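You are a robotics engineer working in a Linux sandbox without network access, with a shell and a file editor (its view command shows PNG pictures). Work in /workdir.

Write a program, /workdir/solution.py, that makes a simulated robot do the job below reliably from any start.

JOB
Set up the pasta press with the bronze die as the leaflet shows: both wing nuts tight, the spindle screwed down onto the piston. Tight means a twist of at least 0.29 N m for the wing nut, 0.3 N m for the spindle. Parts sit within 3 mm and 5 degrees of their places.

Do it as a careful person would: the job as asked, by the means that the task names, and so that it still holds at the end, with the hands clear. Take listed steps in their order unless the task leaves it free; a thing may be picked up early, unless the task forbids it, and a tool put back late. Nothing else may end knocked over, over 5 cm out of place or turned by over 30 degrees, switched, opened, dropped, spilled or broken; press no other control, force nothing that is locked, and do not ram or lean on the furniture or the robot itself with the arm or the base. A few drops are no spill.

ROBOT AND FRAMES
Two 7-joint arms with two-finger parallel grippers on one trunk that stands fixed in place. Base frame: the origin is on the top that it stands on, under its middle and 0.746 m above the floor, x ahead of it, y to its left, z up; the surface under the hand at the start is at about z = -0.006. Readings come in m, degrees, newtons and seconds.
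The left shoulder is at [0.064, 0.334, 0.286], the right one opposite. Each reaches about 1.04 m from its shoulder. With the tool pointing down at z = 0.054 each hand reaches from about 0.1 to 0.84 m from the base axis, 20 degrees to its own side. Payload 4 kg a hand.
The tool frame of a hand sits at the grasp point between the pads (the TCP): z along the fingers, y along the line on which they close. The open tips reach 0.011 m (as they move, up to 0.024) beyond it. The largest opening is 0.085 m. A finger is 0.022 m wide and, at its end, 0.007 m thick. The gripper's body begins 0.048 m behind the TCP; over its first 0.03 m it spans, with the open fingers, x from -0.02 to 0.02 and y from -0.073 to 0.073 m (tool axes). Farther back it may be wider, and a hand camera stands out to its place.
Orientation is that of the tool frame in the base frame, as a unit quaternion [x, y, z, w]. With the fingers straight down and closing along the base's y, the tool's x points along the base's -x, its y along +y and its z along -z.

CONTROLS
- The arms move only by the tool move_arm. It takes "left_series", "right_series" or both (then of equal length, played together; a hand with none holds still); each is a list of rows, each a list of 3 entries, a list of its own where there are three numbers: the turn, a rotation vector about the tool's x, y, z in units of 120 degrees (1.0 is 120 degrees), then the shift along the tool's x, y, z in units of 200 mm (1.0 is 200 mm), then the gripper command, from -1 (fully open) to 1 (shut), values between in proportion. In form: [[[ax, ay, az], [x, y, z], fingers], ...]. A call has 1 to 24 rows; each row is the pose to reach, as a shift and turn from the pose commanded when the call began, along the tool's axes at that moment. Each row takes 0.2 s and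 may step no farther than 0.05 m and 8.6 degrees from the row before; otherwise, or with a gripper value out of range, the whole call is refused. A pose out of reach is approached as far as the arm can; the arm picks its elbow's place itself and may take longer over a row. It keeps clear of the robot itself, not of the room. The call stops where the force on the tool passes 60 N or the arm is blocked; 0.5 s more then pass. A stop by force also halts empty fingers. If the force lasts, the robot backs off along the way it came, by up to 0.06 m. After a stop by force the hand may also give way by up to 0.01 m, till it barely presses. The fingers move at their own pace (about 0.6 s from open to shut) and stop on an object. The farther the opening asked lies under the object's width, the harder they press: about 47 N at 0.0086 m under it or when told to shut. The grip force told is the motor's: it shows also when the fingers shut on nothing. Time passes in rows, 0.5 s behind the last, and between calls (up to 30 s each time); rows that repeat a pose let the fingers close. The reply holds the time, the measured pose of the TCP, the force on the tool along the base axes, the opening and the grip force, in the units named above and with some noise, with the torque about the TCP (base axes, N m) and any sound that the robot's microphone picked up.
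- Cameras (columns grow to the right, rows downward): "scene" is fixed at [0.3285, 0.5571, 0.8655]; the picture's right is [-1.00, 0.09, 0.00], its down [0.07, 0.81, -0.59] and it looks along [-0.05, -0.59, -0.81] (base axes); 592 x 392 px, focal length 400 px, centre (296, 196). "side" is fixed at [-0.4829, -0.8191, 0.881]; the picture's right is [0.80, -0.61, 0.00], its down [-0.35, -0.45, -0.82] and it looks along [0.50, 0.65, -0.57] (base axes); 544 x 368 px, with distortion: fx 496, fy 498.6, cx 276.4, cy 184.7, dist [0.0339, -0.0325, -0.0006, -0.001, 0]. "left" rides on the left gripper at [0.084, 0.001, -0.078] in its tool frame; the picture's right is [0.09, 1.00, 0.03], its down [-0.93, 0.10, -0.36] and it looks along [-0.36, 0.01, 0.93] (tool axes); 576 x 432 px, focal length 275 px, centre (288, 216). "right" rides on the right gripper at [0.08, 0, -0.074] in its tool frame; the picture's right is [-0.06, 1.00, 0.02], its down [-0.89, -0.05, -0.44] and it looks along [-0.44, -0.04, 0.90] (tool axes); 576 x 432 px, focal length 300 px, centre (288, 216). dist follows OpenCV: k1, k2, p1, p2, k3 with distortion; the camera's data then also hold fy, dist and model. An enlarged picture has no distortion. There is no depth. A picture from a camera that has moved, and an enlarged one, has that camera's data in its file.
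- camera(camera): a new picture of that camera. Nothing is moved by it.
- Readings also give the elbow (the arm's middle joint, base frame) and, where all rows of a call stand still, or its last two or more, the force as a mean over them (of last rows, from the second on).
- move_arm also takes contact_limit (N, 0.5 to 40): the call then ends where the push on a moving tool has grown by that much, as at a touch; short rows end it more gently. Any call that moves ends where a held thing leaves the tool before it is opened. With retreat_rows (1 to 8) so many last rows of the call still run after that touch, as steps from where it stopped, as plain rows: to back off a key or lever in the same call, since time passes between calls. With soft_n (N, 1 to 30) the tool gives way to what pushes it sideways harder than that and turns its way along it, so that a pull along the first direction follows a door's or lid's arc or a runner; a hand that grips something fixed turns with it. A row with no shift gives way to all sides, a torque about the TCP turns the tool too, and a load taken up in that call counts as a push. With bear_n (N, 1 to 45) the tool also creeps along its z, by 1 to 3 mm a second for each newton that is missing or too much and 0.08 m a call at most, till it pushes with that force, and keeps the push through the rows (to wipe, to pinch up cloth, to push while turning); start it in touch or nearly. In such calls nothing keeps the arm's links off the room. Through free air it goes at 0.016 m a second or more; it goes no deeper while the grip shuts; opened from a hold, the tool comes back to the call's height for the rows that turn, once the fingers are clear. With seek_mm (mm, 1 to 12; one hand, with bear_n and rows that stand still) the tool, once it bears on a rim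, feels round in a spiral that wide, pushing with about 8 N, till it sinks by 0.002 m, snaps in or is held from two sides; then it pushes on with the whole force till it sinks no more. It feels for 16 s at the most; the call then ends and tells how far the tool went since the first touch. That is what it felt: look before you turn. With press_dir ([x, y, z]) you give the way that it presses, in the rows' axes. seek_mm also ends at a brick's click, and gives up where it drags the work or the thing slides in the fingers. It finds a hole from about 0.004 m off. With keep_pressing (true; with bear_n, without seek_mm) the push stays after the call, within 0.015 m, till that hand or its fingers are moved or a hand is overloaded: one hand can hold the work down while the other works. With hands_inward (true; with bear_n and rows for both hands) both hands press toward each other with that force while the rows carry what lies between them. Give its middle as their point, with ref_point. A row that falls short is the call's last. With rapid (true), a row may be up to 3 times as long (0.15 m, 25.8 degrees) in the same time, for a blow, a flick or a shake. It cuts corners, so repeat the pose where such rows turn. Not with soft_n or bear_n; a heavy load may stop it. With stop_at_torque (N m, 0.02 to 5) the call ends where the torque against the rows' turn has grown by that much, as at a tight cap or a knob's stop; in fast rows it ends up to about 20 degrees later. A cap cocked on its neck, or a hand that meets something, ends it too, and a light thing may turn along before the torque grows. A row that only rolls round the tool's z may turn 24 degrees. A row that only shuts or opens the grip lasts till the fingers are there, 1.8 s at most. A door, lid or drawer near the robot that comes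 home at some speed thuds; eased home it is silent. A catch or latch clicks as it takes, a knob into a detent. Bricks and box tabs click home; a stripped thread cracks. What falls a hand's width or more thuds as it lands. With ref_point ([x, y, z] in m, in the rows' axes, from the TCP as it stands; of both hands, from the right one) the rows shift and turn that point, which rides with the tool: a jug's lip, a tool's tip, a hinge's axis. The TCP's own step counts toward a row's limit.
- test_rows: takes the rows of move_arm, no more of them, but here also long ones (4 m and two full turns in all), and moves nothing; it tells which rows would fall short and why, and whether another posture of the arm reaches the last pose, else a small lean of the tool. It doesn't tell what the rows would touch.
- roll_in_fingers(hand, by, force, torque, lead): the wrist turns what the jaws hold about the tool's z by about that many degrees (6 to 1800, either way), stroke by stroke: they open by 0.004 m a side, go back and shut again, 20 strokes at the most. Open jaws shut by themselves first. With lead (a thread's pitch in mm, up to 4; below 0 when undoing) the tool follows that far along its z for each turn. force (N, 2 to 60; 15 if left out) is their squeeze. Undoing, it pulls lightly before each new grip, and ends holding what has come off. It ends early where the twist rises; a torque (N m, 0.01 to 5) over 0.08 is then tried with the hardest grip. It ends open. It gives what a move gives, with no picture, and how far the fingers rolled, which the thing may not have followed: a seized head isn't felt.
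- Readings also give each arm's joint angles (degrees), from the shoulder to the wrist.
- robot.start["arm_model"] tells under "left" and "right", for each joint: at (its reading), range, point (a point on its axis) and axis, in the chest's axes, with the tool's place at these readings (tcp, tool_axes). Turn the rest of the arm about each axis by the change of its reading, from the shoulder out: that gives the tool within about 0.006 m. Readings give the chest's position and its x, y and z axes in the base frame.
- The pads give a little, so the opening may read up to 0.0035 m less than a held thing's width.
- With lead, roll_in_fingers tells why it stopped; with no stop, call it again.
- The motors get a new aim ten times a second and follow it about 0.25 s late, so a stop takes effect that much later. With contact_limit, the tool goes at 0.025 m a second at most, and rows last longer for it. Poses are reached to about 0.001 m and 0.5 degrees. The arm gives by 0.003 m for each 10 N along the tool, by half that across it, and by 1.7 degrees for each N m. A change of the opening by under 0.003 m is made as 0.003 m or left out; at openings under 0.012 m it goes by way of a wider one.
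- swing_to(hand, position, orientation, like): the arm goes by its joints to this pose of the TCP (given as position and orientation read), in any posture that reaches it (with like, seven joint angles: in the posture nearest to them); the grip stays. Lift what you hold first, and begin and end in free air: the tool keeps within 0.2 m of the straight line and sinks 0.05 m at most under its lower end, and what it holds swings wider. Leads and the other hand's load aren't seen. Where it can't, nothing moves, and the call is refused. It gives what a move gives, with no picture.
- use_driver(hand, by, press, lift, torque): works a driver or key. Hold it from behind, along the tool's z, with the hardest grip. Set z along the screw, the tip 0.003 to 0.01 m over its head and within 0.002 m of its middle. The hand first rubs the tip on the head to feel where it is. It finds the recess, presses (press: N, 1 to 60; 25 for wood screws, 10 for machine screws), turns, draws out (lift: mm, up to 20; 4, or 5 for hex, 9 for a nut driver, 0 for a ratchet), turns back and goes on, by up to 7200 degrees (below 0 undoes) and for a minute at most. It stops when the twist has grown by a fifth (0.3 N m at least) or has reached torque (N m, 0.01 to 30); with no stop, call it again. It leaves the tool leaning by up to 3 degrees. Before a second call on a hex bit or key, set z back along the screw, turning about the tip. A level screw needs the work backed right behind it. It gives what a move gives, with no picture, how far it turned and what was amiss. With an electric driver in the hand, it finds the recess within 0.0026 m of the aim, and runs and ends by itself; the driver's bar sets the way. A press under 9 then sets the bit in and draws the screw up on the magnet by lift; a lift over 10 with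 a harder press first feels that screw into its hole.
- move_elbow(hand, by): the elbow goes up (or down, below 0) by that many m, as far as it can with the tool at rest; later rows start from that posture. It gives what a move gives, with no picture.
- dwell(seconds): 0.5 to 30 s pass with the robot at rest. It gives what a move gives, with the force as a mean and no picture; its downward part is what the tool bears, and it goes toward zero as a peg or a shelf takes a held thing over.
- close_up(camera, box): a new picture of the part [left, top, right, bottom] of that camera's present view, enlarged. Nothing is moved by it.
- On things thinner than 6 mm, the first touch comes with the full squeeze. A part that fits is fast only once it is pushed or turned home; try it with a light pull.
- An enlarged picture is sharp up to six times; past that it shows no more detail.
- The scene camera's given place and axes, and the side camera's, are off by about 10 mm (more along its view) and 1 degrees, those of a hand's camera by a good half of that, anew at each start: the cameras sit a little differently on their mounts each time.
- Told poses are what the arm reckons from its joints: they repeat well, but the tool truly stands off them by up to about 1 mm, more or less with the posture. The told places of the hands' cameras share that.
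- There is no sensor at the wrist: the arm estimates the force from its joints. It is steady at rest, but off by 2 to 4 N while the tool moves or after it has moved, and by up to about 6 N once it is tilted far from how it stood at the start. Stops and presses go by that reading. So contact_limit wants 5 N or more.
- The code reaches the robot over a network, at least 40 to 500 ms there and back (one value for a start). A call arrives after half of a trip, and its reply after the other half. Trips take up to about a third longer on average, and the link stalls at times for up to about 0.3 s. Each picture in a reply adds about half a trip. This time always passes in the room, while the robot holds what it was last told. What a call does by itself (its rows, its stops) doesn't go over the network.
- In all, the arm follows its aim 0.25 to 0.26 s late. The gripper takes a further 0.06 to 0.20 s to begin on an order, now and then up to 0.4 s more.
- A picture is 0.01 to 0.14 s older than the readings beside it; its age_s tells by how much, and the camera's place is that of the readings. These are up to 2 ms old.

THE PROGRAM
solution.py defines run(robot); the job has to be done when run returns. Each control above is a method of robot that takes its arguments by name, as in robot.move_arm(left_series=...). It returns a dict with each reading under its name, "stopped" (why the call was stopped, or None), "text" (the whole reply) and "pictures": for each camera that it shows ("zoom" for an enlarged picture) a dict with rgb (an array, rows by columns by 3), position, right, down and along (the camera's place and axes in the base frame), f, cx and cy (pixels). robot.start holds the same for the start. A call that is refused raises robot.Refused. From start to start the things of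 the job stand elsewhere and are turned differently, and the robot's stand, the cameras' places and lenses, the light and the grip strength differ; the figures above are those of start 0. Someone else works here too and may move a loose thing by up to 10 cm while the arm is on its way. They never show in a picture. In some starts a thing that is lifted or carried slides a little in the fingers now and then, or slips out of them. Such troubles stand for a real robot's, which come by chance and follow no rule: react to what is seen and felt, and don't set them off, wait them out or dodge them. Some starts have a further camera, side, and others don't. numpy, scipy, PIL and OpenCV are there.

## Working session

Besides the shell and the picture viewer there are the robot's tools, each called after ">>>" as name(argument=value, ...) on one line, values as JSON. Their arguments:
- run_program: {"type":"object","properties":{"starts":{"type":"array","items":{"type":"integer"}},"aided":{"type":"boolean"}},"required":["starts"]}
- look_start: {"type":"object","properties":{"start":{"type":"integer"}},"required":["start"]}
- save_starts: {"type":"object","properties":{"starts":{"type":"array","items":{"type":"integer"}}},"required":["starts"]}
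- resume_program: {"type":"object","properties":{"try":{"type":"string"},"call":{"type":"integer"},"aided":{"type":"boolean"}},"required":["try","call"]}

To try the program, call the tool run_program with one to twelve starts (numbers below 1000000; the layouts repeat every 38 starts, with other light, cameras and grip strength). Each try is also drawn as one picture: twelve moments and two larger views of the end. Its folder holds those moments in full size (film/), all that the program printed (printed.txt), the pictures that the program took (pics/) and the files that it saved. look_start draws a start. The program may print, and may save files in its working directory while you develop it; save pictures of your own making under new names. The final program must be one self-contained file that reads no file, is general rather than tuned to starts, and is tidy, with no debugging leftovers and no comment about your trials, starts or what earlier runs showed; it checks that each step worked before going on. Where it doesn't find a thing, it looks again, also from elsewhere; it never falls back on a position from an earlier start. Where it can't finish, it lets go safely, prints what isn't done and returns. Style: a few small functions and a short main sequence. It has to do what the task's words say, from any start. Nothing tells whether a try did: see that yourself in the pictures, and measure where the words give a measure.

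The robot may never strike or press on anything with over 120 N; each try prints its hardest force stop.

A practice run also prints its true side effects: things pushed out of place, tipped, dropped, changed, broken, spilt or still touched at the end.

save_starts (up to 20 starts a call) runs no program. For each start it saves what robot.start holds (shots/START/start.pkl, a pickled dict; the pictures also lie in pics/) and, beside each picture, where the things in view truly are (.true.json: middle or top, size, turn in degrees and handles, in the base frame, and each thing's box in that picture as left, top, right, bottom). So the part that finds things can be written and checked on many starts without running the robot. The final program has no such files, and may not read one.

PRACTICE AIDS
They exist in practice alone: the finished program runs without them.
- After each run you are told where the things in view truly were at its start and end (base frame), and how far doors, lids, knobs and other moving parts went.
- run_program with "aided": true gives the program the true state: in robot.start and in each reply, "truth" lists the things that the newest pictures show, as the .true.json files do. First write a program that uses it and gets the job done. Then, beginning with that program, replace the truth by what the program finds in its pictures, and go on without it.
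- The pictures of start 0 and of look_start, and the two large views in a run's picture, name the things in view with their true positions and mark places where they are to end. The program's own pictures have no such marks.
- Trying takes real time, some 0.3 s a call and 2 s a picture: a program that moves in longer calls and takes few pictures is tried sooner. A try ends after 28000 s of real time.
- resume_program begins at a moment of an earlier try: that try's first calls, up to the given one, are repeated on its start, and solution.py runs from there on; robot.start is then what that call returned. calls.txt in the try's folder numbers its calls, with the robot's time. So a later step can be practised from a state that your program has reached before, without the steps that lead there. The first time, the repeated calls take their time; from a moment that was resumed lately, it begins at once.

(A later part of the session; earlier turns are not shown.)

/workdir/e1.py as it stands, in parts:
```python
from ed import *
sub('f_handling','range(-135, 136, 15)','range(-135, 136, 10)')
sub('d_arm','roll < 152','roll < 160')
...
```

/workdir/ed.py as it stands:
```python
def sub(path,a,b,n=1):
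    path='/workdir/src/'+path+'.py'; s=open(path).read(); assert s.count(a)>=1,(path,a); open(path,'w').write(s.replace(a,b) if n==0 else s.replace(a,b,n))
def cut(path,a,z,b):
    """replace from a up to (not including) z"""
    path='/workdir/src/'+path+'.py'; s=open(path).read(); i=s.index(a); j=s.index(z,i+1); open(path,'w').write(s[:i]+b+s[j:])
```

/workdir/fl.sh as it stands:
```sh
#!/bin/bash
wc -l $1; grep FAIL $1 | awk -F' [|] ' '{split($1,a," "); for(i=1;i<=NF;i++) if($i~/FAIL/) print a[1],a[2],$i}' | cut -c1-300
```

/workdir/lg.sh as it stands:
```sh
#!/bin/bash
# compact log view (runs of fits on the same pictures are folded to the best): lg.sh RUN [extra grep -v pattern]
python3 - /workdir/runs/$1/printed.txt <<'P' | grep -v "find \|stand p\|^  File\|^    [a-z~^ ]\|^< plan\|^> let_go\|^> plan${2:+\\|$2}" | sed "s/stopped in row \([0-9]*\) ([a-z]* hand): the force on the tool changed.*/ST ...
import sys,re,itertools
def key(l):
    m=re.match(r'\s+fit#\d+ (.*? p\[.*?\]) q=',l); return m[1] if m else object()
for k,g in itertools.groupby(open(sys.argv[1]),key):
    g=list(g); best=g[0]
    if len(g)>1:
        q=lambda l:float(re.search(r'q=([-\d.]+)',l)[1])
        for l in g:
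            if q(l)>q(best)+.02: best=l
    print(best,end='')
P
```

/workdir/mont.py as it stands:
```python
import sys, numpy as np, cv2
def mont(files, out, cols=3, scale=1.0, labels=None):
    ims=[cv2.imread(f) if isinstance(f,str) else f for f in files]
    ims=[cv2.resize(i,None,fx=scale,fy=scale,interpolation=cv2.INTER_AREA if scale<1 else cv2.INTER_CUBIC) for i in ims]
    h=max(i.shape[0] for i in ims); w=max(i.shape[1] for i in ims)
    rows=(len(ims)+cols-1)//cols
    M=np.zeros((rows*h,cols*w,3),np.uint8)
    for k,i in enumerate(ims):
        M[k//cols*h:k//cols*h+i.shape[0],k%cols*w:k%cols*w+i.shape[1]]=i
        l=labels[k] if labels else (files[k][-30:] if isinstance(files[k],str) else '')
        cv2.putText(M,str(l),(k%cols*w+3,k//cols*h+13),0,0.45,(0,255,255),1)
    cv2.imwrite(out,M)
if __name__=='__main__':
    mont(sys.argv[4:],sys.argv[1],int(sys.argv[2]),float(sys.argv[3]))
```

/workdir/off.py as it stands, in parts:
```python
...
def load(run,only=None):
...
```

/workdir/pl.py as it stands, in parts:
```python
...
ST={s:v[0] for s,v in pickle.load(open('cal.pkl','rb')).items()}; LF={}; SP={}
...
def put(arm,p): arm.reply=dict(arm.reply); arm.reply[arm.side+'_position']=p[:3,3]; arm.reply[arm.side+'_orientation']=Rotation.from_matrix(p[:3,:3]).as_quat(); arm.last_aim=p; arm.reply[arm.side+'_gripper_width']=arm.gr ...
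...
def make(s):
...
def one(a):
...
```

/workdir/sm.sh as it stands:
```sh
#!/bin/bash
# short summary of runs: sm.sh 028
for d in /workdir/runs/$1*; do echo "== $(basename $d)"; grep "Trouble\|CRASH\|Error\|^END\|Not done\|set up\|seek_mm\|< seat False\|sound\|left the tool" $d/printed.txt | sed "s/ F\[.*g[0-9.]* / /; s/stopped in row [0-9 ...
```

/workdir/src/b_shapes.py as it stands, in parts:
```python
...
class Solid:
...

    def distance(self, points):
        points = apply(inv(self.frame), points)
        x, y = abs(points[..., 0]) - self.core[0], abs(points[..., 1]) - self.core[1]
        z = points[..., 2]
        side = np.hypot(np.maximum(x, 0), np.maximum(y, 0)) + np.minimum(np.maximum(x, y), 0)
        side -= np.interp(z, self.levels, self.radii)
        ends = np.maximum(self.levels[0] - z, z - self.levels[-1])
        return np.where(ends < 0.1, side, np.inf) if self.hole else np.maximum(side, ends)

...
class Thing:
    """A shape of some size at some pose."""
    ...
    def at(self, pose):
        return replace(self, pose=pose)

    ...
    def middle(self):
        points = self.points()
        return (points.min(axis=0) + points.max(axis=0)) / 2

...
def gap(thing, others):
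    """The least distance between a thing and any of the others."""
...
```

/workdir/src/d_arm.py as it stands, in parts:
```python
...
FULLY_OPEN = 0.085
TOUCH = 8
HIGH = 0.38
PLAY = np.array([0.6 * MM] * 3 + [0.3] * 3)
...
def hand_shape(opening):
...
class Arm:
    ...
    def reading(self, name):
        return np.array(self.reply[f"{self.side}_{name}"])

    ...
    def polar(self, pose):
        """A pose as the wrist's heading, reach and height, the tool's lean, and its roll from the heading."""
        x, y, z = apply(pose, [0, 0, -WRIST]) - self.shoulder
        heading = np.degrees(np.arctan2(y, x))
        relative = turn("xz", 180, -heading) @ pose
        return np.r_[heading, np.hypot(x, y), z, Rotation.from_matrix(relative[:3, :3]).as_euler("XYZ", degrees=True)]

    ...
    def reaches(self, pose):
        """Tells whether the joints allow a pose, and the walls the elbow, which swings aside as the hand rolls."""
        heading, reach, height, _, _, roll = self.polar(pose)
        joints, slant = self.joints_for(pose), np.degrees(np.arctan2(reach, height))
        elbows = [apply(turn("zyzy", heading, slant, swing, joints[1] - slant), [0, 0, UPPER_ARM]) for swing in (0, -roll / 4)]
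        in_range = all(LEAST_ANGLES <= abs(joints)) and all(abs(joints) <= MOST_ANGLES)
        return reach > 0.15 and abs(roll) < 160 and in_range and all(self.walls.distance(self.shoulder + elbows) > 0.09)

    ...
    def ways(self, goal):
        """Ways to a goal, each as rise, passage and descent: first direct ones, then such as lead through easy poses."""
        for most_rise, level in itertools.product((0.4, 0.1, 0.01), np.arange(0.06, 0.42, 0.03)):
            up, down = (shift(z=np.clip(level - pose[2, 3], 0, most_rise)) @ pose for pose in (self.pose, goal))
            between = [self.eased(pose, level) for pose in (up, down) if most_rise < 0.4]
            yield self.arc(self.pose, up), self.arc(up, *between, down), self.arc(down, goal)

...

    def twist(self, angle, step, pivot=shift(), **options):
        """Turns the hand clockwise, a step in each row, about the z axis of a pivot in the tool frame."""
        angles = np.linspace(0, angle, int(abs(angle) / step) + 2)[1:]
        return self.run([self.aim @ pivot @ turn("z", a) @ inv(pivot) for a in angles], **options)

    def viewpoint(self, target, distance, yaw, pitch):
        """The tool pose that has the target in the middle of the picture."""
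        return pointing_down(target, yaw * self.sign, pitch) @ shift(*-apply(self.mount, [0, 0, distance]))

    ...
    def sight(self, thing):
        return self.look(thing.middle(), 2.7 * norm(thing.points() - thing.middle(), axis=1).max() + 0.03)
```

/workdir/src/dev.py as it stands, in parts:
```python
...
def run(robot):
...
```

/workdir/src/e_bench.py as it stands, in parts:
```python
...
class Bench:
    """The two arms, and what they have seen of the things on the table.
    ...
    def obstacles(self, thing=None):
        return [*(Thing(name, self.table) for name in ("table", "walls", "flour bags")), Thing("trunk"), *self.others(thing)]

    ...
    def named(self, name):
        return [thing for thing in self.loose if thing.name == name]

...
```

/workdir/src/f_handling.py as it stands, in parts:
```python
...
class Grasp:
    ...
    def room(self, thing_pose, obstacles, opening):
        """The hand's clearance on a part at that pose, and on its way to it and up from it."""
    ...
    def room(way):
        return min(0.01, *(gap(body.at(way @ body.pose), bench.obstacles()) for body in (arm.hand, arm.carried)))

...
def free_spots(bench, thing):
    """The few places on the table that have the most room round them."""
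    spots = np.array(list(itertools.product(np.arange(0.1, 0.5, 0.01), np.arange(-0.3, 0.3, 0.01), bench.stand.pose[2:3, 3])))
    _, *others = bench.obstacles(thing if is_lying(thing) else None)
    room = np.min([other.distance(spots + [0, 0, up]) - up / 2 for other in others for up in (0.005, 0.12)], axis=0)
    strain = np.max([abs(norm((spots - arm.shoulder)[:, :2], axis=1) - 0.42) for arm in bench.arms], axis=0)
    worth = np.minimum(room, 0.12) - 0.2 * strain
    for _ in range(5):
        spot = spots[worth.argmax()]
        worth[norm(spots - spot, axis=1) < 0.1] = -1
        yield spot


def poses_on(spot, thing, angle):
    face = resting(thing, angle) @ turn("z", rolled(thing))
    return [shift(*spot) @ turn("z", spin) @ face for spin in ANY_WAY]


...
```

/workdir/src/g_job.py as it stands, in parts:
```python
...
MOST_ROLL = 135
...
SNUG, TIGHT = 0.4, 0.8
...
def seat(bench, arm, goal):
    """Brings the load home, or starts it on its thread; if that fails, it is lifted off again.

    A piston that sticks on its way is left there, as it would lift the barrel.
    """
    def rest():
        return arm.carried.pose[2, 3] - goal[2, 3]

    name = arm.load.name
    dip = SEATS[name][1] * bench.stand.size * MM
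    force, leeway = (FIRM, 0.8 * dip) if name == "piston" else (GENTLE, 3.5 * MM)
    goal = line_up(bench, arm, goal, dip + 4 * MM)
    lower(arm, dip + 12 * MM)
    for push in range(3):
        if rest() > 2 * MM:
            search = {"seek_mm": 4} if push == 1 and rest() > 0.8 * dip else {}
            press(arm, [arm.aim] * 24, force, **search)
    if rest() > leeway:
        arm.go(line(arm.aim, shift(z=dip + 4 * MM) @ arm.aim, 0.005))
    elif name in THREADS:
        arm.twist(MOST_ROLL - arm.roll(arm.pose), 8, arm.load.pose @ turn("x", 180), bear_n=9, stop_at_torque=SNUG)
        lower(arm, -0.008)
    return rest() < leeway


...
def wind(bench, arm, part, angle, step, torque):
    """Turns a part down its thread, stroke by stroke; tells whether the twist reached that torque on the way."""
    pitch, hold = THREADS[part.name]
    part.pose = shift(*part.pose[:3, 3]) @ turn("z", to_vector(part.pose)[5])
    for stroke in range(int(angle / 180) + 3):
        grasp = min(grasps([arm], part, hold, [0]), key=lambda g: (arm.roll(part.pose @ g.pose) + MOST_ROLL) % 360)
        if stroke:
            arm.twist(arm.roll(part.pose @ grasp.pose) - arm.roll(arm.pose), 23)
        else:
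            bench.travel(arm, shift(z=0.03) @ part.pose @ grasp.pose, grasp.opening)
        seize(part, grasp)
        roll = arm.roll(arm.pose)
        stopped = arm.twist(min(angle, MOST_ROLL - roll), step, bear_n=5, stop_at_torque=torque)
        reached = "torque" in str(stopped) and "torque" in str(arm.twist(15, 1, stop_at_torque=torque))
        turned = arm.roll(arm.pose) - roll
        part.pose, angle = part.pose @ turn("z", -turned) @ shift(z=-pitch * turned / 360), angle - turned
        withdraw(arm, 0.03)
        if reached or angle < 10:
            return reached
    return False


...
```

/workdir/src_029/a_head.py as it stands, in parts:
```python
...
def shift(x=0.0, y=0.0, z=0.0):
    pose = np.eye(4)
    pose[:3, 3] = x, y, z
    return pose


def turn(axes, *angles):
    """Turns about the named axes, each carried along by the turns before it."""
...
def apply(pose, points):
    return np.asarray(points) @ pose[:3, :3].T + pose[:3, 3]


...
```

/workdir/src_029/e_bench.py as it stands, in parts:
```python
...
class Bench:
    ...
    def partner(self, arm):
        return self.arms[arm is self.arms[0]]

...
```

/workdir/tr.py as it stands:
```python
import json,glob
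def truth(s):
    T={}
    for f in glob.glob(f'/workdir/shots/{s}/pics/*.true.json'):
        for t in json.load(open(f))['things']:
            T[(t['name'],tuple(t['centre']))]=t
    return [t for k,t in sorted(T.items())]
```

>>> run_program(starts=[135,164,153,155,99,102,101,160])

```text
start 135: the program ran to its end; ended at 1799 s after 914 calls; force stops 0; side effects: none; picture: runs/067_start135/film.png
truly, at the start (base frame, m): bronze die middle [0.11, -0.126, 0.004], turned -87.0 degrees; loaded barrel middle [0.094, 0.165, 0.033], turned -118.0 degrees; piston middle [0.245, 0.303, 0.014], turned 2.0 degrees; yoke middle [0.382, -0.447, 0.011], turned -65.0 degrees; wing nut middle [0.471, -0.1, 0.04], turned 54.0 degrees; wing nut middle [0.507, -0.184, 0.04], turned 39.0 degrees; spindle middle [0.431, -0.295, 0.008], turned 81.0 degrees; parts block middle [0.459, -0.117, 0.017], turned -46.0 degrees; leaflet middle [0.547, 0.073, 0.132], turned -38.0 degrees; steel ribbon die middle [0.148, 0.087, 0.004], turned -21.0 degrees
truly, at the end (base frame, m): bronze die middle [0.288, -0.115, 0.052], turned -87.0 degrees; loaded barrel middle [0.288, -0.115, 0.086], turned 168.0 degrees; piston middle [0.288, -0.116, 0.116], turned 32.0 degrees; yoke middle [0.288, -0.114, 0.135], turned -39.0 degrees; wing nut middle [0.247, -0.082, 0.143], turned -30.0 degrees; wing nut middle [0.329, -0.147, 0.143], turned -161.0 degrees; spindle middle [0.288, -0.115, 0.175], turned 165.0 degrees; leaflet middle [0.547, 0.073, 0.132], turned -38.0 degrees; steel ribbon die middle [0.148, 0.087, 0.004], turned -21.0 degrees

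start 164: the program ran to its end; ended at 1664 s after 947 calls; force stops 0; side effects: none; picture: runs/067_start164/film.png
truly, at the start (base frame, m): bronze die middle [0.393, -0.128, -0.002], turned 83.0 degrees; loaded barrel middle [0.273, 0.074, 0.027], turned 166.0 degrees; piston middle [0.211, 0.163, 0.009], turned -84.0 degrees; yoke middle [0.105, -0.144, 0.006], turned 62.0 degrees; wing nut middle [0.282, -0.41, 0.034], turned -97.0 degrees; wing nut middle [0.268, -0.481, 0.034], turned -152.0 degrees; spindle middle [0.442, -0.332, 0.002], turned -165.0 degrees; flour bag middle [0.647, -0.577, 0.089], turned -85.0 degrees; leaflet middle [0.623, -0.094, 0.122], turned -92.0 degrees; flour bag middle [0.691, -0.729, 0.089], turned -101.0 degrees; steel ribbon die middle [0.354, -0.051, -0.002], turned -40.0 degrees; parts block middle [0.26, -0.405, 0.011], turned -78.0 degrees
truly, at the end (base frame, m): bronze die middle [0.287, -0.198, 0.046], turned 99.0 degrees; loaded barrel middle [0.288, -0.198, 0.08], turned 151.0 degrees; piston middle [0.288, -0.197, 0.11], turned -129.0 degrees; yoke middle [0.287, -0.198, 0.129], turned 91.0 degrees; wing nut middle [0.288, -0.25, 0.137], turned 140.0 degrees; wing nut middle [0.286, -0.146, 0.137], turned 42.0 degrees; spindle middle [0.287, -0.198, 0.169], turned -159.0 degrees; flour bag middle [0.647, -0.577, 0.089], turned -85.0 degrees; flour bag middle [0.691, -0.729, 0.089], turned -101.0 degrees

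start 153: the program ran to its end; ended at 1458 s after 818 calls; force stops 0; side effects: none; picture: runs/067_start153/film.png
truly, at the start (base frame, m): bronze die middle [0.419, -0.081, 0.006], turned 151.0 degrees; loaded barrel middle [0.399, 0.246, 0.037], turned -69.0 degrees; piston middle [0.156, -0.075, 0.017], turned -129.0 degrees; yoke middle [0.047, -0.136, 0.014], turned 173.0 degrees; wing nut middle [0.269, -0.396, 0.045], turned 45.0 degrees; wing nut middle [0.267, -0.447, 0.045], turned -50.0 degrees; spindle middle [0.383, -0.299, 0.044], turned -92.0 degrees; flour bag middle [0.583, -0.535, 0.104], turned -62.0 degrees; leaflet middle [0.601, -0.046, 0.136], turned -101.0 degrees; flour bag middle [0.58, -0.698, 0.104], turned -133.0 degrees; steel ribbon die middle [0.338, 0.076, 0.006], turned -89.0 degrees; parts block middle [0.276, -0.362, 0.02], turned -94.0 degrees
truly, at the end (base frame, m): bronze die middle [0.278, -0.071, 0.058], turned 152.0 degrees; loaded barrel middle [0.279, -0.072, 0.095], turned -114.0 degrees; piston middle [0.278, -0.072, 0.127], turned -115.0 degrees; yoke middle [0.278, -0.071, 0.149], turned 84.0 degrees; wing nut middle [0.284, -0.014, 0.157], turned 9.0 degrees; wing nut middle [0.272, -0.128, 0.157], turned -68.0 degrees; spindle middle [0.278, -0.071, 0.192], turned -178.0 degrees; flour bag middle [0.583, -0.535, 0.104], turned -62.0 degrees; flour bag middle [0.58, -0.698, 0.104], turned -133.0 degrees; parts block middle [0.276, -0.361, 0.02], turned -94.0 degrees

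start 155: the program ran to its end; ended at 1832 s after 1049 calls; force stops 0; side effects: none; picture: runs/067_start155/film.png
truly, at the start (base frame, m): bronze die middle [0.214, 0.377, 0.0], turned 8.0 degrees; loaded barrel middle [0.344, 0.187, 0.029], turned 168.0 degrees; piston middle [0.43, 0.34, 0.01], turned 29.0 degrees; yoke middle [0.058, -0.134, 0.007], turned 164.0 degrees; wing nut middle [0.34, -0.152, 0.036], turned 151.0 degrees; wing nut middle [0.329, -0.232, 0.036], turned -33.0 degrees; spindle middle [0.317, 0.098, 0.004], turned -133.0 degrees; leaflet middle [0.561, -0.024, 0.133], turned -93.0 degrees; parts block middle [0.343, -0.16, 0.013], turned -92.0 degrees; steel ribbon die middle [0.333, 0.303, 0.0], turned -130.0 degrees
truly, at the end (base frame, m): bronze die middle [0.229, 0.072, 0.048], turned -53.0 degrees; loaded barrel middle [0.229, 0.072, 0.082], turned 146.0 degrees; piston middle [0.23, 0.071, 0.112], turned -32.0 degrees; yoke middle [0.23, 0.072, 0.131], turned 88.0 degrees; wing nut middle [0.232, 0.125, 0.139], turned -143.0 degrees; wing nut middle [0.227, 0.02, 0.139], turned -9.0 degrees; spindle middle [0.23, 0.072, 0.172], turned -176.0 degrees; flour bag middle [0.584, -0.351, 0.098]; flour bag middle [0.551, -0.526, 0.098]; parts block middle [0.343, -0.16, 0.013], turned -92.0 degrees; steel ribbon die middle [0.333, 0.303, 0.0], turned -130.0 degrees

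start 99: the program ran to its end; ended at 1753 s after 1026 calls; force stops 0; side effects: none; picture: runs/067_start99/film.png
truly, at the start (base frame, m): bronze die middle [0.287, 0.051, 0.006], turned -51.0 degrees; loaded barrel middle [0.458, 0.139, 0.038], turned -84.0 degrees; piston middle [0.46, -0.03, 0.017], turned 22.0 degrees; yoke middle [0.235, -0.363, 0.014], turned 38.0 degrees; wing nut middle [0.416, -0.315, 0.046], turned 82.0 degrees; wing nut middle [0.413, -0.367, 0.046], turned 165.0 degrees; spindle middle [0.437, -0.168, 0.01], turned 96.0 degrees; parts block middle [0.428, -0.279, 0.021], turned -96.0 degrees; steel ribbon die middle [0.326, 0.14, 0.006], turned -38.0 degrees; leaflet middle [0.639, 0.026, 0.133], turned -93.0 degrees; flour bag middle [0.718, -0.48, 0.095]
truly, at the end (base frame, m): bronze die middle [0.319, -0.077, 0.058], turned -81.0 degrees; loaded barrel middle [0.319, -0.077, 0.095], turned -115.0 degrees; piston middle [0.319, -0.076, 0.128], turned 37.0 degrees; yoke middle [0.319, -0.076, 0.149], turned -87.0 degrees; wing nut middle [0.317, -0.02, 0.158], turned -179.0 degrees; wing nut middle [0.322, -0.134, 0.158], turned 127.0 degrees; spindle middle [0.319, -0.076, 0.193], turned 178.0 degrees

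start 102: the program ran to its end; ended at 1888 s after 960 calls; force stops 0; side effects: none; picture: runs/067_start102/film.png
truly, at the start (base frame, m): bronze die middle [0.463, 0.264, 0.007], turned -113.0 degrees; loaded barrel middle [0.441, -0.004, 0.039], turned 19.0 degrees; piston middle [0.253, 0.207, 0.018], turned 25.0 degrees; yoke middle [0.221, -0.142, 0.015], turned 178.0 degrees; wing nut middle [0.445, -0.283, 0.046], turned -68.0 degrees; wing nut middle [0.442, -0.336, 0.046], turned -121.0 degrees; spindle middle [0.453, -0.162, 0.011], turned -94.0 degrees; steel ribbon die middle [0.422, 0.117, 0.007], turned -146.0 degrees; leaflet middle [0.636, 0.04, 0.134], turned -94.0 degrees; parts block middle [0.448, -0.273, 0.021], turned -106.0 degrees
truly, at the end (base frame, m): bronze die middle [0.319, -0.032, 0.059], turned -143.0 degrees; loaded barrel middle [0.319, -0.032, 0.096], turned -9.0 degrees; piston middle [0.319, -0.032, 0.129], turned -6.0 degrees; yoke middle [0.319, -0.032, 0.15], turned 92.0 degrees; wing nut middle [0.316, 0.025, 0.159], turned -95.0 degrees; wing nut middle [0.321, -0.089, 0.159], turned 61.0 degrees; spindle middle [0.319, -0.032, 0.194], turned 60.0 degrees; parts block middle [0.448, -0.273, 0.021], turned -106.0 degrees; flour bag middle [0.692, -0.397, 0.101]

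start 101: the program ran to its end; ended at 1674 s after 955 calls; force stops 0; side effects: none; picture: runs/067_start101/film.png
truly, at the start (base frame, m): bronze die middle [0.188, 0.308, 0.006], turned 117.0 degrees; loaded barrel middle [0.213, 0.439, 0.037], turned 138.0 degrees; piston middle [0.336, 0.464, 0.017], turned 93.0 degrees; yoke middle [0.182, -0.122, 0.014], turned 92.0 degrees; wing nut middle [0.351, -0.156, 0.045], turned -148.0 degrees; wing nut middle [0.319, -0.228, 0.045], turned -20.0 degrees; spindle middle [0.111, 0.102, 0.01], turned -10.0 degrees; leaflet middle [0.505, 0.095, 0.142], turned -92.0 degrees; parts block middle [0.336, -0.148, 0.02], turned -96.0 degrees; steel ribbon die middle [0.346, 0.266, 0.006], turned -97.0 degrees
truly, at the end (base frame, m): bronze die middle [0.245, 0.116, 0.057], turned 117.0 degrees; loaded barrel middle [0.245, 0.116, 0.093], turned 153.0 degrees; piston middle [0.245, 0.116, 0.125], turned 18.0 degrees; yoke middle [0.245, 0.116, 0.146], turned 88.0 degrees; wing nut middle [0.243, 0.06, 0.155], turned -111.0 degrees; wing nut middle [0.247, 0.172, 0.155], turned 87.0 degrees; spindle middle [0.245, 0.116, 0.189], turned -133.0 degrees; flour bag middle [0.585, -0.3, 0.103]; flour bag middle [0.576, -0.447, 0.103]; parts block middle [0.336, -0.148, 0.02], turned -96.0 degrees

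start 160: the program ran to its end; ended at 1669 s after 953 calls; force stops 0; side effects: none; picture: runs/067_start160/film.png
truly, at the start (base frame, m): bronze die middle [0.146, -0.143, 0.005], turned -54.0 degrees; loaded barrel middle [0.361, 0.169, 0.037], turned -64.0 degrees; piston middle [0.077, 0.179, 0.016], turned -171.0 degrees; yoke middle [0.333, -0.098, 0.013], turned -75.0 degrees; wing nut middle [0.178, -0.332, 0.045], turned 22.0 degrees; wing nut middle [0.185, -0.386, 0.045], turned 141.0 degrees; spindle middle [0.361, 0.052, 0.009], turned -157.0 degrees; leaflet middle [0.556, 0.107, 0.141], turned -89.0 degrees; steel ribbon die middle [0.278, 0.151, 0.005], turned -107.0 degrees; flour bag middle [0.571, -0.376, 0.096]; parts block middle [0.19, -0.31, 0.02], turned -85.0 degrees
truly, at the end (base frame, m): bronze die middle [0.226, 0.02, 0.058], turned -24.0 degrees; loaded barrel middle [0.226, 0.021, 0.094], turned -107.0 degrees; piston middle [0.226, 0.021, 0.127], turned -156.0 degrees; yoke middle [0.225, 0.02, 0.149], turned -88.0 degrees; wing nut middle [0.223, 0.077, 0.158], turned -159.0 degrees; wing nut middle [0.227, -0.038, 0.157], turned -74.0 degrees; spindle middle [0.225, 0.02, 0.193], turned 93.0 degrees; flour bag middle [0.571, -0.376, 0.096]; flour bag middle [0.611, -0.557, 0.096]; parts block middle [0.19, -0.31, 0.02], turned -85.0 degrees
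```

```bash
cd /workdir; rm -rf /tmp/src_bak_067; cp -r src /tmp/src_bak_067; ./sm.sh 067 | grep -v "^bronze die\|^[0-9]\|^   c.*left the tool" | cut -c1-110; ./fl.sh /tmp/p100.txt
```

```text
== 067_start101
Trouble: the right arm stopped:  the held thing left the tool; the commanded pose is now the measured one
The press is set up.
END (0.212, 'left', 806) c955 t1674 r2243 cpu299 mem336
== 067_start102
Trouble: the barrel is no longer where it was
The press is set up.
END (0.258, 'left', 109) c960 t1888 r2276 cpu238 mem336
== 067_start135
The press is set up.
END (0.072, 'left', 115) c914 t1799 r2240 cpu257 mem336
== 067_start153
The press is set up.
END (0.265, 'right', 651) c818 t1458 r1881 cpu212 mem340
== 067_start155
Trouble: the left arm stopped:  the held thing left the tool; the commanded pose is now the measured one
Trouble: the fingers missed the wing nut
Trouble: the left arm stopped:  the held thing left the tool; the commanded pose is now the measured one
The press is set up.
END (0.198, 'left', 900) c1049 t1832 r2382 cpu313 mem338
== 067_start160
Trouble: the barrel is no longer where it was
The press is set up.
END (0.251, 'left', 189) c953 t1669 r2102 cpu220 mem334
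== 067_start164
The press is set up.
END (0.112, 'left', 118) c947 t1664 r2106 cpu233 mem334
== 067_start99
< seat False
Trouble: the spindle is no longer where it was
The press is set up.
END (0.185, 'left', 113) c1026 t1753 r2248 cpu258 mem324
24 /tmp/p100.txt
100/3 388s wi:FAIL@457,-367 t be gripped
100/6 444s yo:FAIL@195,-344 t be gripped
100/16 752s wi:FAIL@553,-204 t be gripped
100/17 1144s wi:r31 ->28,27 FAIL@494,-259 t be gripped
100/18 514s wi:FAIL@173,-402 t be gripped
100/21 161s pi:FAIL@263,380 no clear way
100/22 144s yo:l2w31 ->42,10T90 l35w31 ->36,1 FAIL@89,-156 no clear way
```

```bash
cd /workdir; ./lg.sh 067_start155 | grep -B9 -A8 "fingers missed"; echo; ./lg.sh 067_start99 | grep -B14 -A8 "seat False"; sed -n 108,120p runs/067_start135/calls.txt | tr '\n' ';'; python3 - <<'E'
from off import *
arms,P=load('067_start135',only=[])
S=load.D['snap']; st=S[min(S)]['fixed'][0][1]; W=Thing('walls',st@turn('z',-90))
for i,d in enumerate(load.D['pics'][:27]):
    a=arms[d['side']]; a.reply=d['reply']
    if a.side=='left' and i>20: print(i,a.side[0],'polar',(a.polar(a.pose)*[1,100,100,1,1,1]).round().astype(int),'q',a.reading('joint angles').round().astype(int),apply(inv(W.pose),a.reading('elbow')).round(2))
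E
```

```text
> wind c732 t1238 r1578 wing nut[231.2 125.1 129.3 y19.0 t0.0] 720 2 0.80000
 c738 t1255 l cl [231.6 125.2 157.3 y18.9 t179.9] F[-0.4, 0.6, 0.6] T[-0.13, -0.03, -0.03] w28.4 g0.0 
 c740 t1262 l b0.8} [231.8 124.9 156.5 y-27.8 t179.6] F[-1.3, 0.0, 5.2] T[0.03, -0.15, 0.57] w16.4 g25.5 
 c741 t1268 l b0.8} [231.7 124.7 156.1 y-75.6 t179.8] F[-2.3, -3.1, 1.5] T[-0.16, -0.35, 0.81] w16.8 g26.5 
 c742 t1273 l b0.8} [231.5 124.8 155.4 y-122.8 t179.6] F[-0.5, -2.9, 4.8] T[0.25, 0.34, 0.94] w17.6 g27.9 
 c743 t1282 l b0.8} [231.7 124.9 154.8 y-169.7 t179.7] F[-2.0, 1.0, 4.4] T[-0.35, 0.12, 1.51] w22.4 g30.3 
 c744 t1284 l b0.8} [232.0 125.1 154.6 y175.3 t179.7] F[-2.0, -0.1, 3.7] T[0.01, -0.23, 1.78] w24.4 g29.6 
 SHORT c745 left want [231.4 125.1 155.2 y175.0 t180.0] is [231.4 125.2 153.0 y172.0 t179.9] q[ 85. 10. 40. 132. -9. 41. 150.] model[ 50. 9. 0. 131. 0. 40. 138.] F[ 0.2 -
 c748 t1292 l cl [231.3 125.3 156.2 y-4.9 t179.6] F[-1.6, 0.0, 1.7] T[0.07, -0.15, 0.08] w38.8 g0.1 
Trouble: the fingers missed the wing nut
> recover c749 t1293 r1671 
> tighten c751 t1296 r1674 4
> run_down c751 t1296 r1674 4
> gauge c751 t1296 r1674 wing nut[231.2 125.1 128.4 y175.1 t0.0]
 fit#496 yoke p[120, 121] q=0.86 [229.4 72.4 117.6 y87.7 t0.2] moved [ 0.2 -0.1 -0.1]
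 fit#502 wing nut p[120, 121] q=0.85 [231.2 124.9 128.9 y-141.8 t0.0] moved [ 0. -0.2 0.5]
< gauge 0.00002
> wind c762 t1307 r1689 wing nut[231.2 124.9 128.9 y-141.8 t0.0] 720 2 0.80000

< gauge 0.00032
> install c461 t738 r954 wing nut -1
 fit#312 wing nut p[83] q=0.90 [413.1 -366.1 34.1 y164.6 t0.0] moved [1. 0.7 0.5]
 fit#315 wing nut p[84] q=0.90 [413.2 -366.2 34.6 y164.7 t0.0] moved [ 0. -0.1 0.5]
> pick c471 t753 r967 wing nut[413.2 -366.2 34.6 y164.7 t0.0] grasp right w42 [-0.0 -0.0 33.7 y-90.0 t180.0]
 c472 t756 r cl [413.5 -366.7 67.4 y74.5 t179.8] F[0.3, -0.5, -0.7] T[-0.03, 0.14, 0.25] w54.4 g0.0 
 fit#318 wing nut p[85] q=0.88 [412.9 -366.1 75.6 y164.8 t0.5] moved [-0.2 0.4 0.6]
> seat c475 t759 r973 [320.9 -133.6 155.3 y-102.5 t0.0]
 fit#327 wing nut p[86] q=0.83 [320.7 -133.2 180.1 y-102.5 t0.6] moved [-0.6 0.4 0.1]
 fit#336 wing nut p[87] q=0.86 [321.3 -133.6 160.4 y-102.8 t0.2] moved [ 0.4 -0.2 0.1]
 c483 t771 r cl [322.9 -133.7 188.1 y167.0 t179.1] F[1.3, -0.4, -0.4] T[0.1, 0.23, -0.01] w42.8 g67.3 STOP6
 c484 t776 r {'bear_n': 9, 'stop_at_torque': 0.4} [320.9 -133.1 187.2 y-20.4 t179.5] F[-0.4, -1.1, 6.5] T[0.05, 0.16, -0.09] w42.8 g67.4 
 c485 t779 r {'bear_n': 9, 'stop_at_torque': 0.4} [321.9 -132.5 187.3 y-98.4 t179.4] F[0.6, -5.2, 8.4] T[0.21, 0.27, 0.16] w42.8 g67.1 
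 c486 t781 r cl [322.2 -131.6 192.8 y-98.3 t179.3] F[1.1, 0.0, -0.6] T[0.08, 0.22, -0.11] w42.8 g66.9 
< seat False
> seat c486 t781 r1000 [320.9 -133.6 155.3 y-102.5 t0.0]
 fit#346 wing nut p[89] q=0.81 [320.4 -133.1 180.2 y-102.2 t3.0] moved [-0.8 0.6 0.1]
 fit#355 wing nut p[90] q=0.84 [321.3 -134.1 160.3 y-102.3 t0.6] moved [ 0.1 -0.5 0.3]
 c496 t799 r cl [321.1 -133.6 186.3 y167.5 t177.5] F[-3.1, -0.5, 2.2] T[-0.02, 0.13, 0.04] w42.8 g67.3 STOP8
 c497 t804 r {'bear_n': 9, 'stop_at_torque': 0.4} [322.0 -134.1 185.2 y-24.1 t177.4] F[0.4, -4.1, 9.6] T[0.04, 0.42, 0.14] w42.8 g67.0 
 c498 t807 r {'bear_n': 9, 'stop_at_torque': 0.4} [321.6 -134.3 185.0 y-96.0 t177.6] F[-0.7, -5.5, 5.7] T[0.12, 0.13, 0.03] w42.8 g67.5 
 c499 t809 r cl [321.6 -134.3 185.0 y-96.0 t177.6] F[0.3, -3.3, 0.0] T[0.19, 0.13, 0.02] w42.8 g67.2 STOP6
< seat True
108 159.0 s camera;109 159.4 s test_rows;110 159.7 s test_rows;111 162.3 s move_arm;112 162.5 s camera;113 163.0 s test_rows;114 163.3 s test_rows;115 165.7 s move_arm;116 166.0 s camera;117 190.0 s test_rows;118 193.7 s move_arm;119 195.8 s swing_to;120 196.1 s test_rows;22 l polar [-45  44  37 -18 -17 132] q [ 31  20 -20  77 -13 101 129] [0.23 0.32 0.68]
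23 l polar [-41  48  40  -7  -8 139] q [ 32  24 -15  65  -1  99 134] [0.23 0.29 0.67]
24 l polar [-38  26  38   4   2 112] q [ 25  -7 -11 103   3  82 114] [0.2  0.51 0.7 ]
25 l polar [-66  19  39   0   0  54] q [ 26 -19 -24 108  -8  90  70] [0.18 0.59 0.68]
```

```bash
cd /workdir; export OMP_NUM_THREADS=1; kill -- -$(cat /tmp/bash_jobs.1000/f9b005a767a1/pid) 2>/dev/null; python3 - <<'E'
from ed import *
cut('d_arm','    def twist(self','    def viewpoint','''    def twist(self, angle, step, torque=5, pivot=shift(), **options):
        """Turns the hand clockwise, a step in each row, about a pivot in the tool frame; tells whether it met that torque."""
        start, unloaded = self.aim @ pivot, self.reading("torque")[2] + TORQUE_NOISE
        angles = np.linspace(0, angle, int(abs(angle) / step) + 2)[1:]
        for batch in np.array_split(angles, len(angles) // 22 + 1):
            lacking = float(np.clip(unloaded + torque - self.reading("torque")[2], TORQUE_NOISE, torque))
            if reason := self.run([start @ turn("z", a) @ inv(pivot) for a in batch], stop_at_torque=lacking, **options):
                return "torque" in reason
        return False

''')
sub('d_arm','TOUCH = 8\n','TOUCH, TORQUE_NOISE = 8, 0.2\n')
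sub('d_arm','reach > 0.15 and','reach > 0.2 and')
sub('g_job','8, arm.load.pose @ turn("x", 180), bear_n=9, stop_at_torque=SNUG)','8, SNUG, arm.load.pose @ turn("x", 180), bear_n=9)')
cut('g_job','        stopped = arm.twist(','        turned =','''        reached = arm.twist(min(angle, MOST_ROLL - roll), step, torque, bear_n=5) and arm.twist(15, 1, torque)
''')
E
grep -n "twist(" src/[a-w]*.py | cut -c1-160; cat > t_way.py <<'E'
from t_why import *
_fly=Bench.fly
def fly(b,arm,goal,opening=FULLY_OPEN):
    p0=arm.pose
    try: return _fly(b,arm,goal,opening)
    except Trouble:
        put(arm,p0); print('NOWAY',arm.side,arm.polar(p0).round(2),arm.polar(goal).round(2),arm.load and arm.load.name)
        bodies=[hand_shape(arm.opening),arm.load] if arm.load else [hand_shape(opening)]; obs=[*b.obstacles(),arm.partner.hand]
        for r,p,d in list(arm.ways(goal))[::2]:
            g=min((round(gap(x.at(q@x.pose),[o])*1e3),o.name,x.name,k) for k,q in enumerate(p+d) for x in bodies for o in obs)
            print(len(r),len(p),len(d),g,''.join('.x'[not arm.reaches(q)] for q in p))
        raise
Bench.fly=fly
a=sys.argv[1].split('/'); print(one((int(a[0]),int(a[1]),a[2])))
E
python3 t_way.py 100/22/yo | tail -22
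```

```text
src/d_arm.py:182:    def twist(self, angle, step, torque=5, pivot=shift(), **options):
src/g_job.py:65:        arm.twist(MOST_ROLL - arm.roll(arm.pose), 8, SNUG, arm.load.pose @ turn("x", 180), bear_n=9)
src/g_job.py:151:            arm.twist(arm.roll(part.pose @ grasp.pose) - arm.roll(arm.pose), 23)
src/g_job.py:156:        reached = arm.twist(min(angle, MOST_ROLL - roll), step, torque, bear_n=5) and arm.twist(15, 1, torque)
NOWAY left [ -8.5    0.52   0.04 -29.37 -19.95 -58.78] [-14.94   0.51  -0.05 -51.03 -24.22 108.36] yoke
1 23 1 (-18, 'table', 'yoke', 12) .......................
2 23 2 (-3, 'block', 'yoke', 24) .......................
3 23 4 (-3, 'block', 'yoke', 26) .......................
5 23 6 (-3, 'block', 'yoke', 28) .......................
7 23 7 (-3, 'block', 'yoke', 29) .......................
9 23 9 (-3, 'block', 'yoke', 31) .......................
1 32 1 (-25, 'table', 'yoke', 25) ................................
2 32 2 (-3, 'block', 'yoke', 33) ................................
3 32 3 (-3, 'block', 'yoke', 34) ................................
3 34 3 (-3, 'block', 'yoke', 36) ..................................
3 36 3 (-3, 'block', 'yoke', 38) ....................................
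3 40 3 (-3, 'block', 'yoke', 42) ........................................
1 32 1 (-25, 'table', 'yoke', 25) ................................
1 34 1 (-3, 'block', 'yoke', 34) ..................................
1 36 1 (-3, 'block', 'yoke', 36) ....................................
1 38 1 (-3, 'block', 'yoke', 38) ......................................
1 40 1 (-3, 'block', 'yoke', 40) ........................................
1 44 1 (-3, 'block', 'yoke', 44) ............................................
100/22 131s br:r0 | ba:l2 ->46,8T92 r37 ->43,11 l0 | pi:r0 | yo:l2w31 ->42,10T90 l35w31 ->36,1 [the left arm finds no clear way] ->43,11 l0w45 | wi:l0 | wi:l15 ->43,11T22 l7 | sp:r31 ->43,11 l0
```

```bash
cd /workdir; export OMP_NUM_THREADS=1; python3 - <<'E'
from ed import *
sub('b_shapes','''    def distance(self, points):
        points = apply(inv(self.frame), points)
        body =''','''    def radius(self):
        return norm(self.points() - self.middle(), axis=1).max()

    def distance(self, points):
        points = apply(inv(self.frame), points)
        body =''')
sub('d_arm','2.7 * norm(thing.points() - thing.middle(), axis=1).max() + 0.03','2.7 * thing.radius() + 0.03')
cut('f_handling','    worth = np.minimum','def poses_on','''    worth, chosen = np.minimum(room, 0.12) - 0.2 * strain, []
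    for k in np.argsort(-worth):
        if room[k] > thing.radius() and all(norm(spots[k] - spot) > 0.1 for spot in chosen):
            chosen.append(spots[k])
    return chosen[:5]


''')
E
python3 - <<'E'
from pl import *
for s in sorted(ST):
    b=make(s); print(s,[len(free_spots(b,b.named(n)[0])) for n in ('yoke','spindle','barrel')],end='; ')
E
python3 pl.py 0 21 12 3 8 | cut -c1-200
```

```text
0 [1, 1, 5]; 1 [2, 3, 3]; 2 [1, 2, 3]; 3 [0, 1, 4]; 4 [0, 1, 1]; 5 [0, 3, 5]; 6 [0, 0, 2]; 7 [0, 3, 5]; 8 [1, 1, 2]; 9 [1, 3, 4]; 10 [0, 2, 5]; 11 [0, 3, 5]; 12 [3, 4, 5]; 13 [4, 5, 5]; 14 [0, 2, 5]; 15 [1, 1, 1]; 16 [0, 4, 5]; 17 [0, 2, 4]; 18 [2, 2, 5]; 19 [0, 1, 5]; 20 [0, 2, 5]; 21 [1, 2, 5]; 22 [0, 1, 1]; 23 [4, 4, 5]; 24 [0, 2, 4]; 25 [0, 0, 0]; 26 [1, 2, 2]; 27 [1, 2, 4]; 0/21 60s br:l0 | ba:r0 | pi:[the right arm finds no clear way] l15 ->32,7 l0 | yo:r0w41 | wi:r0 | wi:r0 | sp:r31 ->30,8 r0
0/12 24s br:r0 | ba:r0 | pi:r0 | yo:l0w41 | wi:r0 | wi:r5 ->30,15 r0 | sp:r31 ->30,15 r0
0/3 65s br:r5 ->42,4 l0 | ba:l0 | pi:l0 | yo:l0w41 | wi:r0 | wi:r0 | sp:l14 ->37,2T86 l31 ->41,6 l0
0/8 33s br:l0 | ba:l0 | pi:r0 | yo:r0w45 | wi:r35 ->37,-19 r0 | wi:l10 ->37,-19 r0 | sp:r31 ->40,-9 r0
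```

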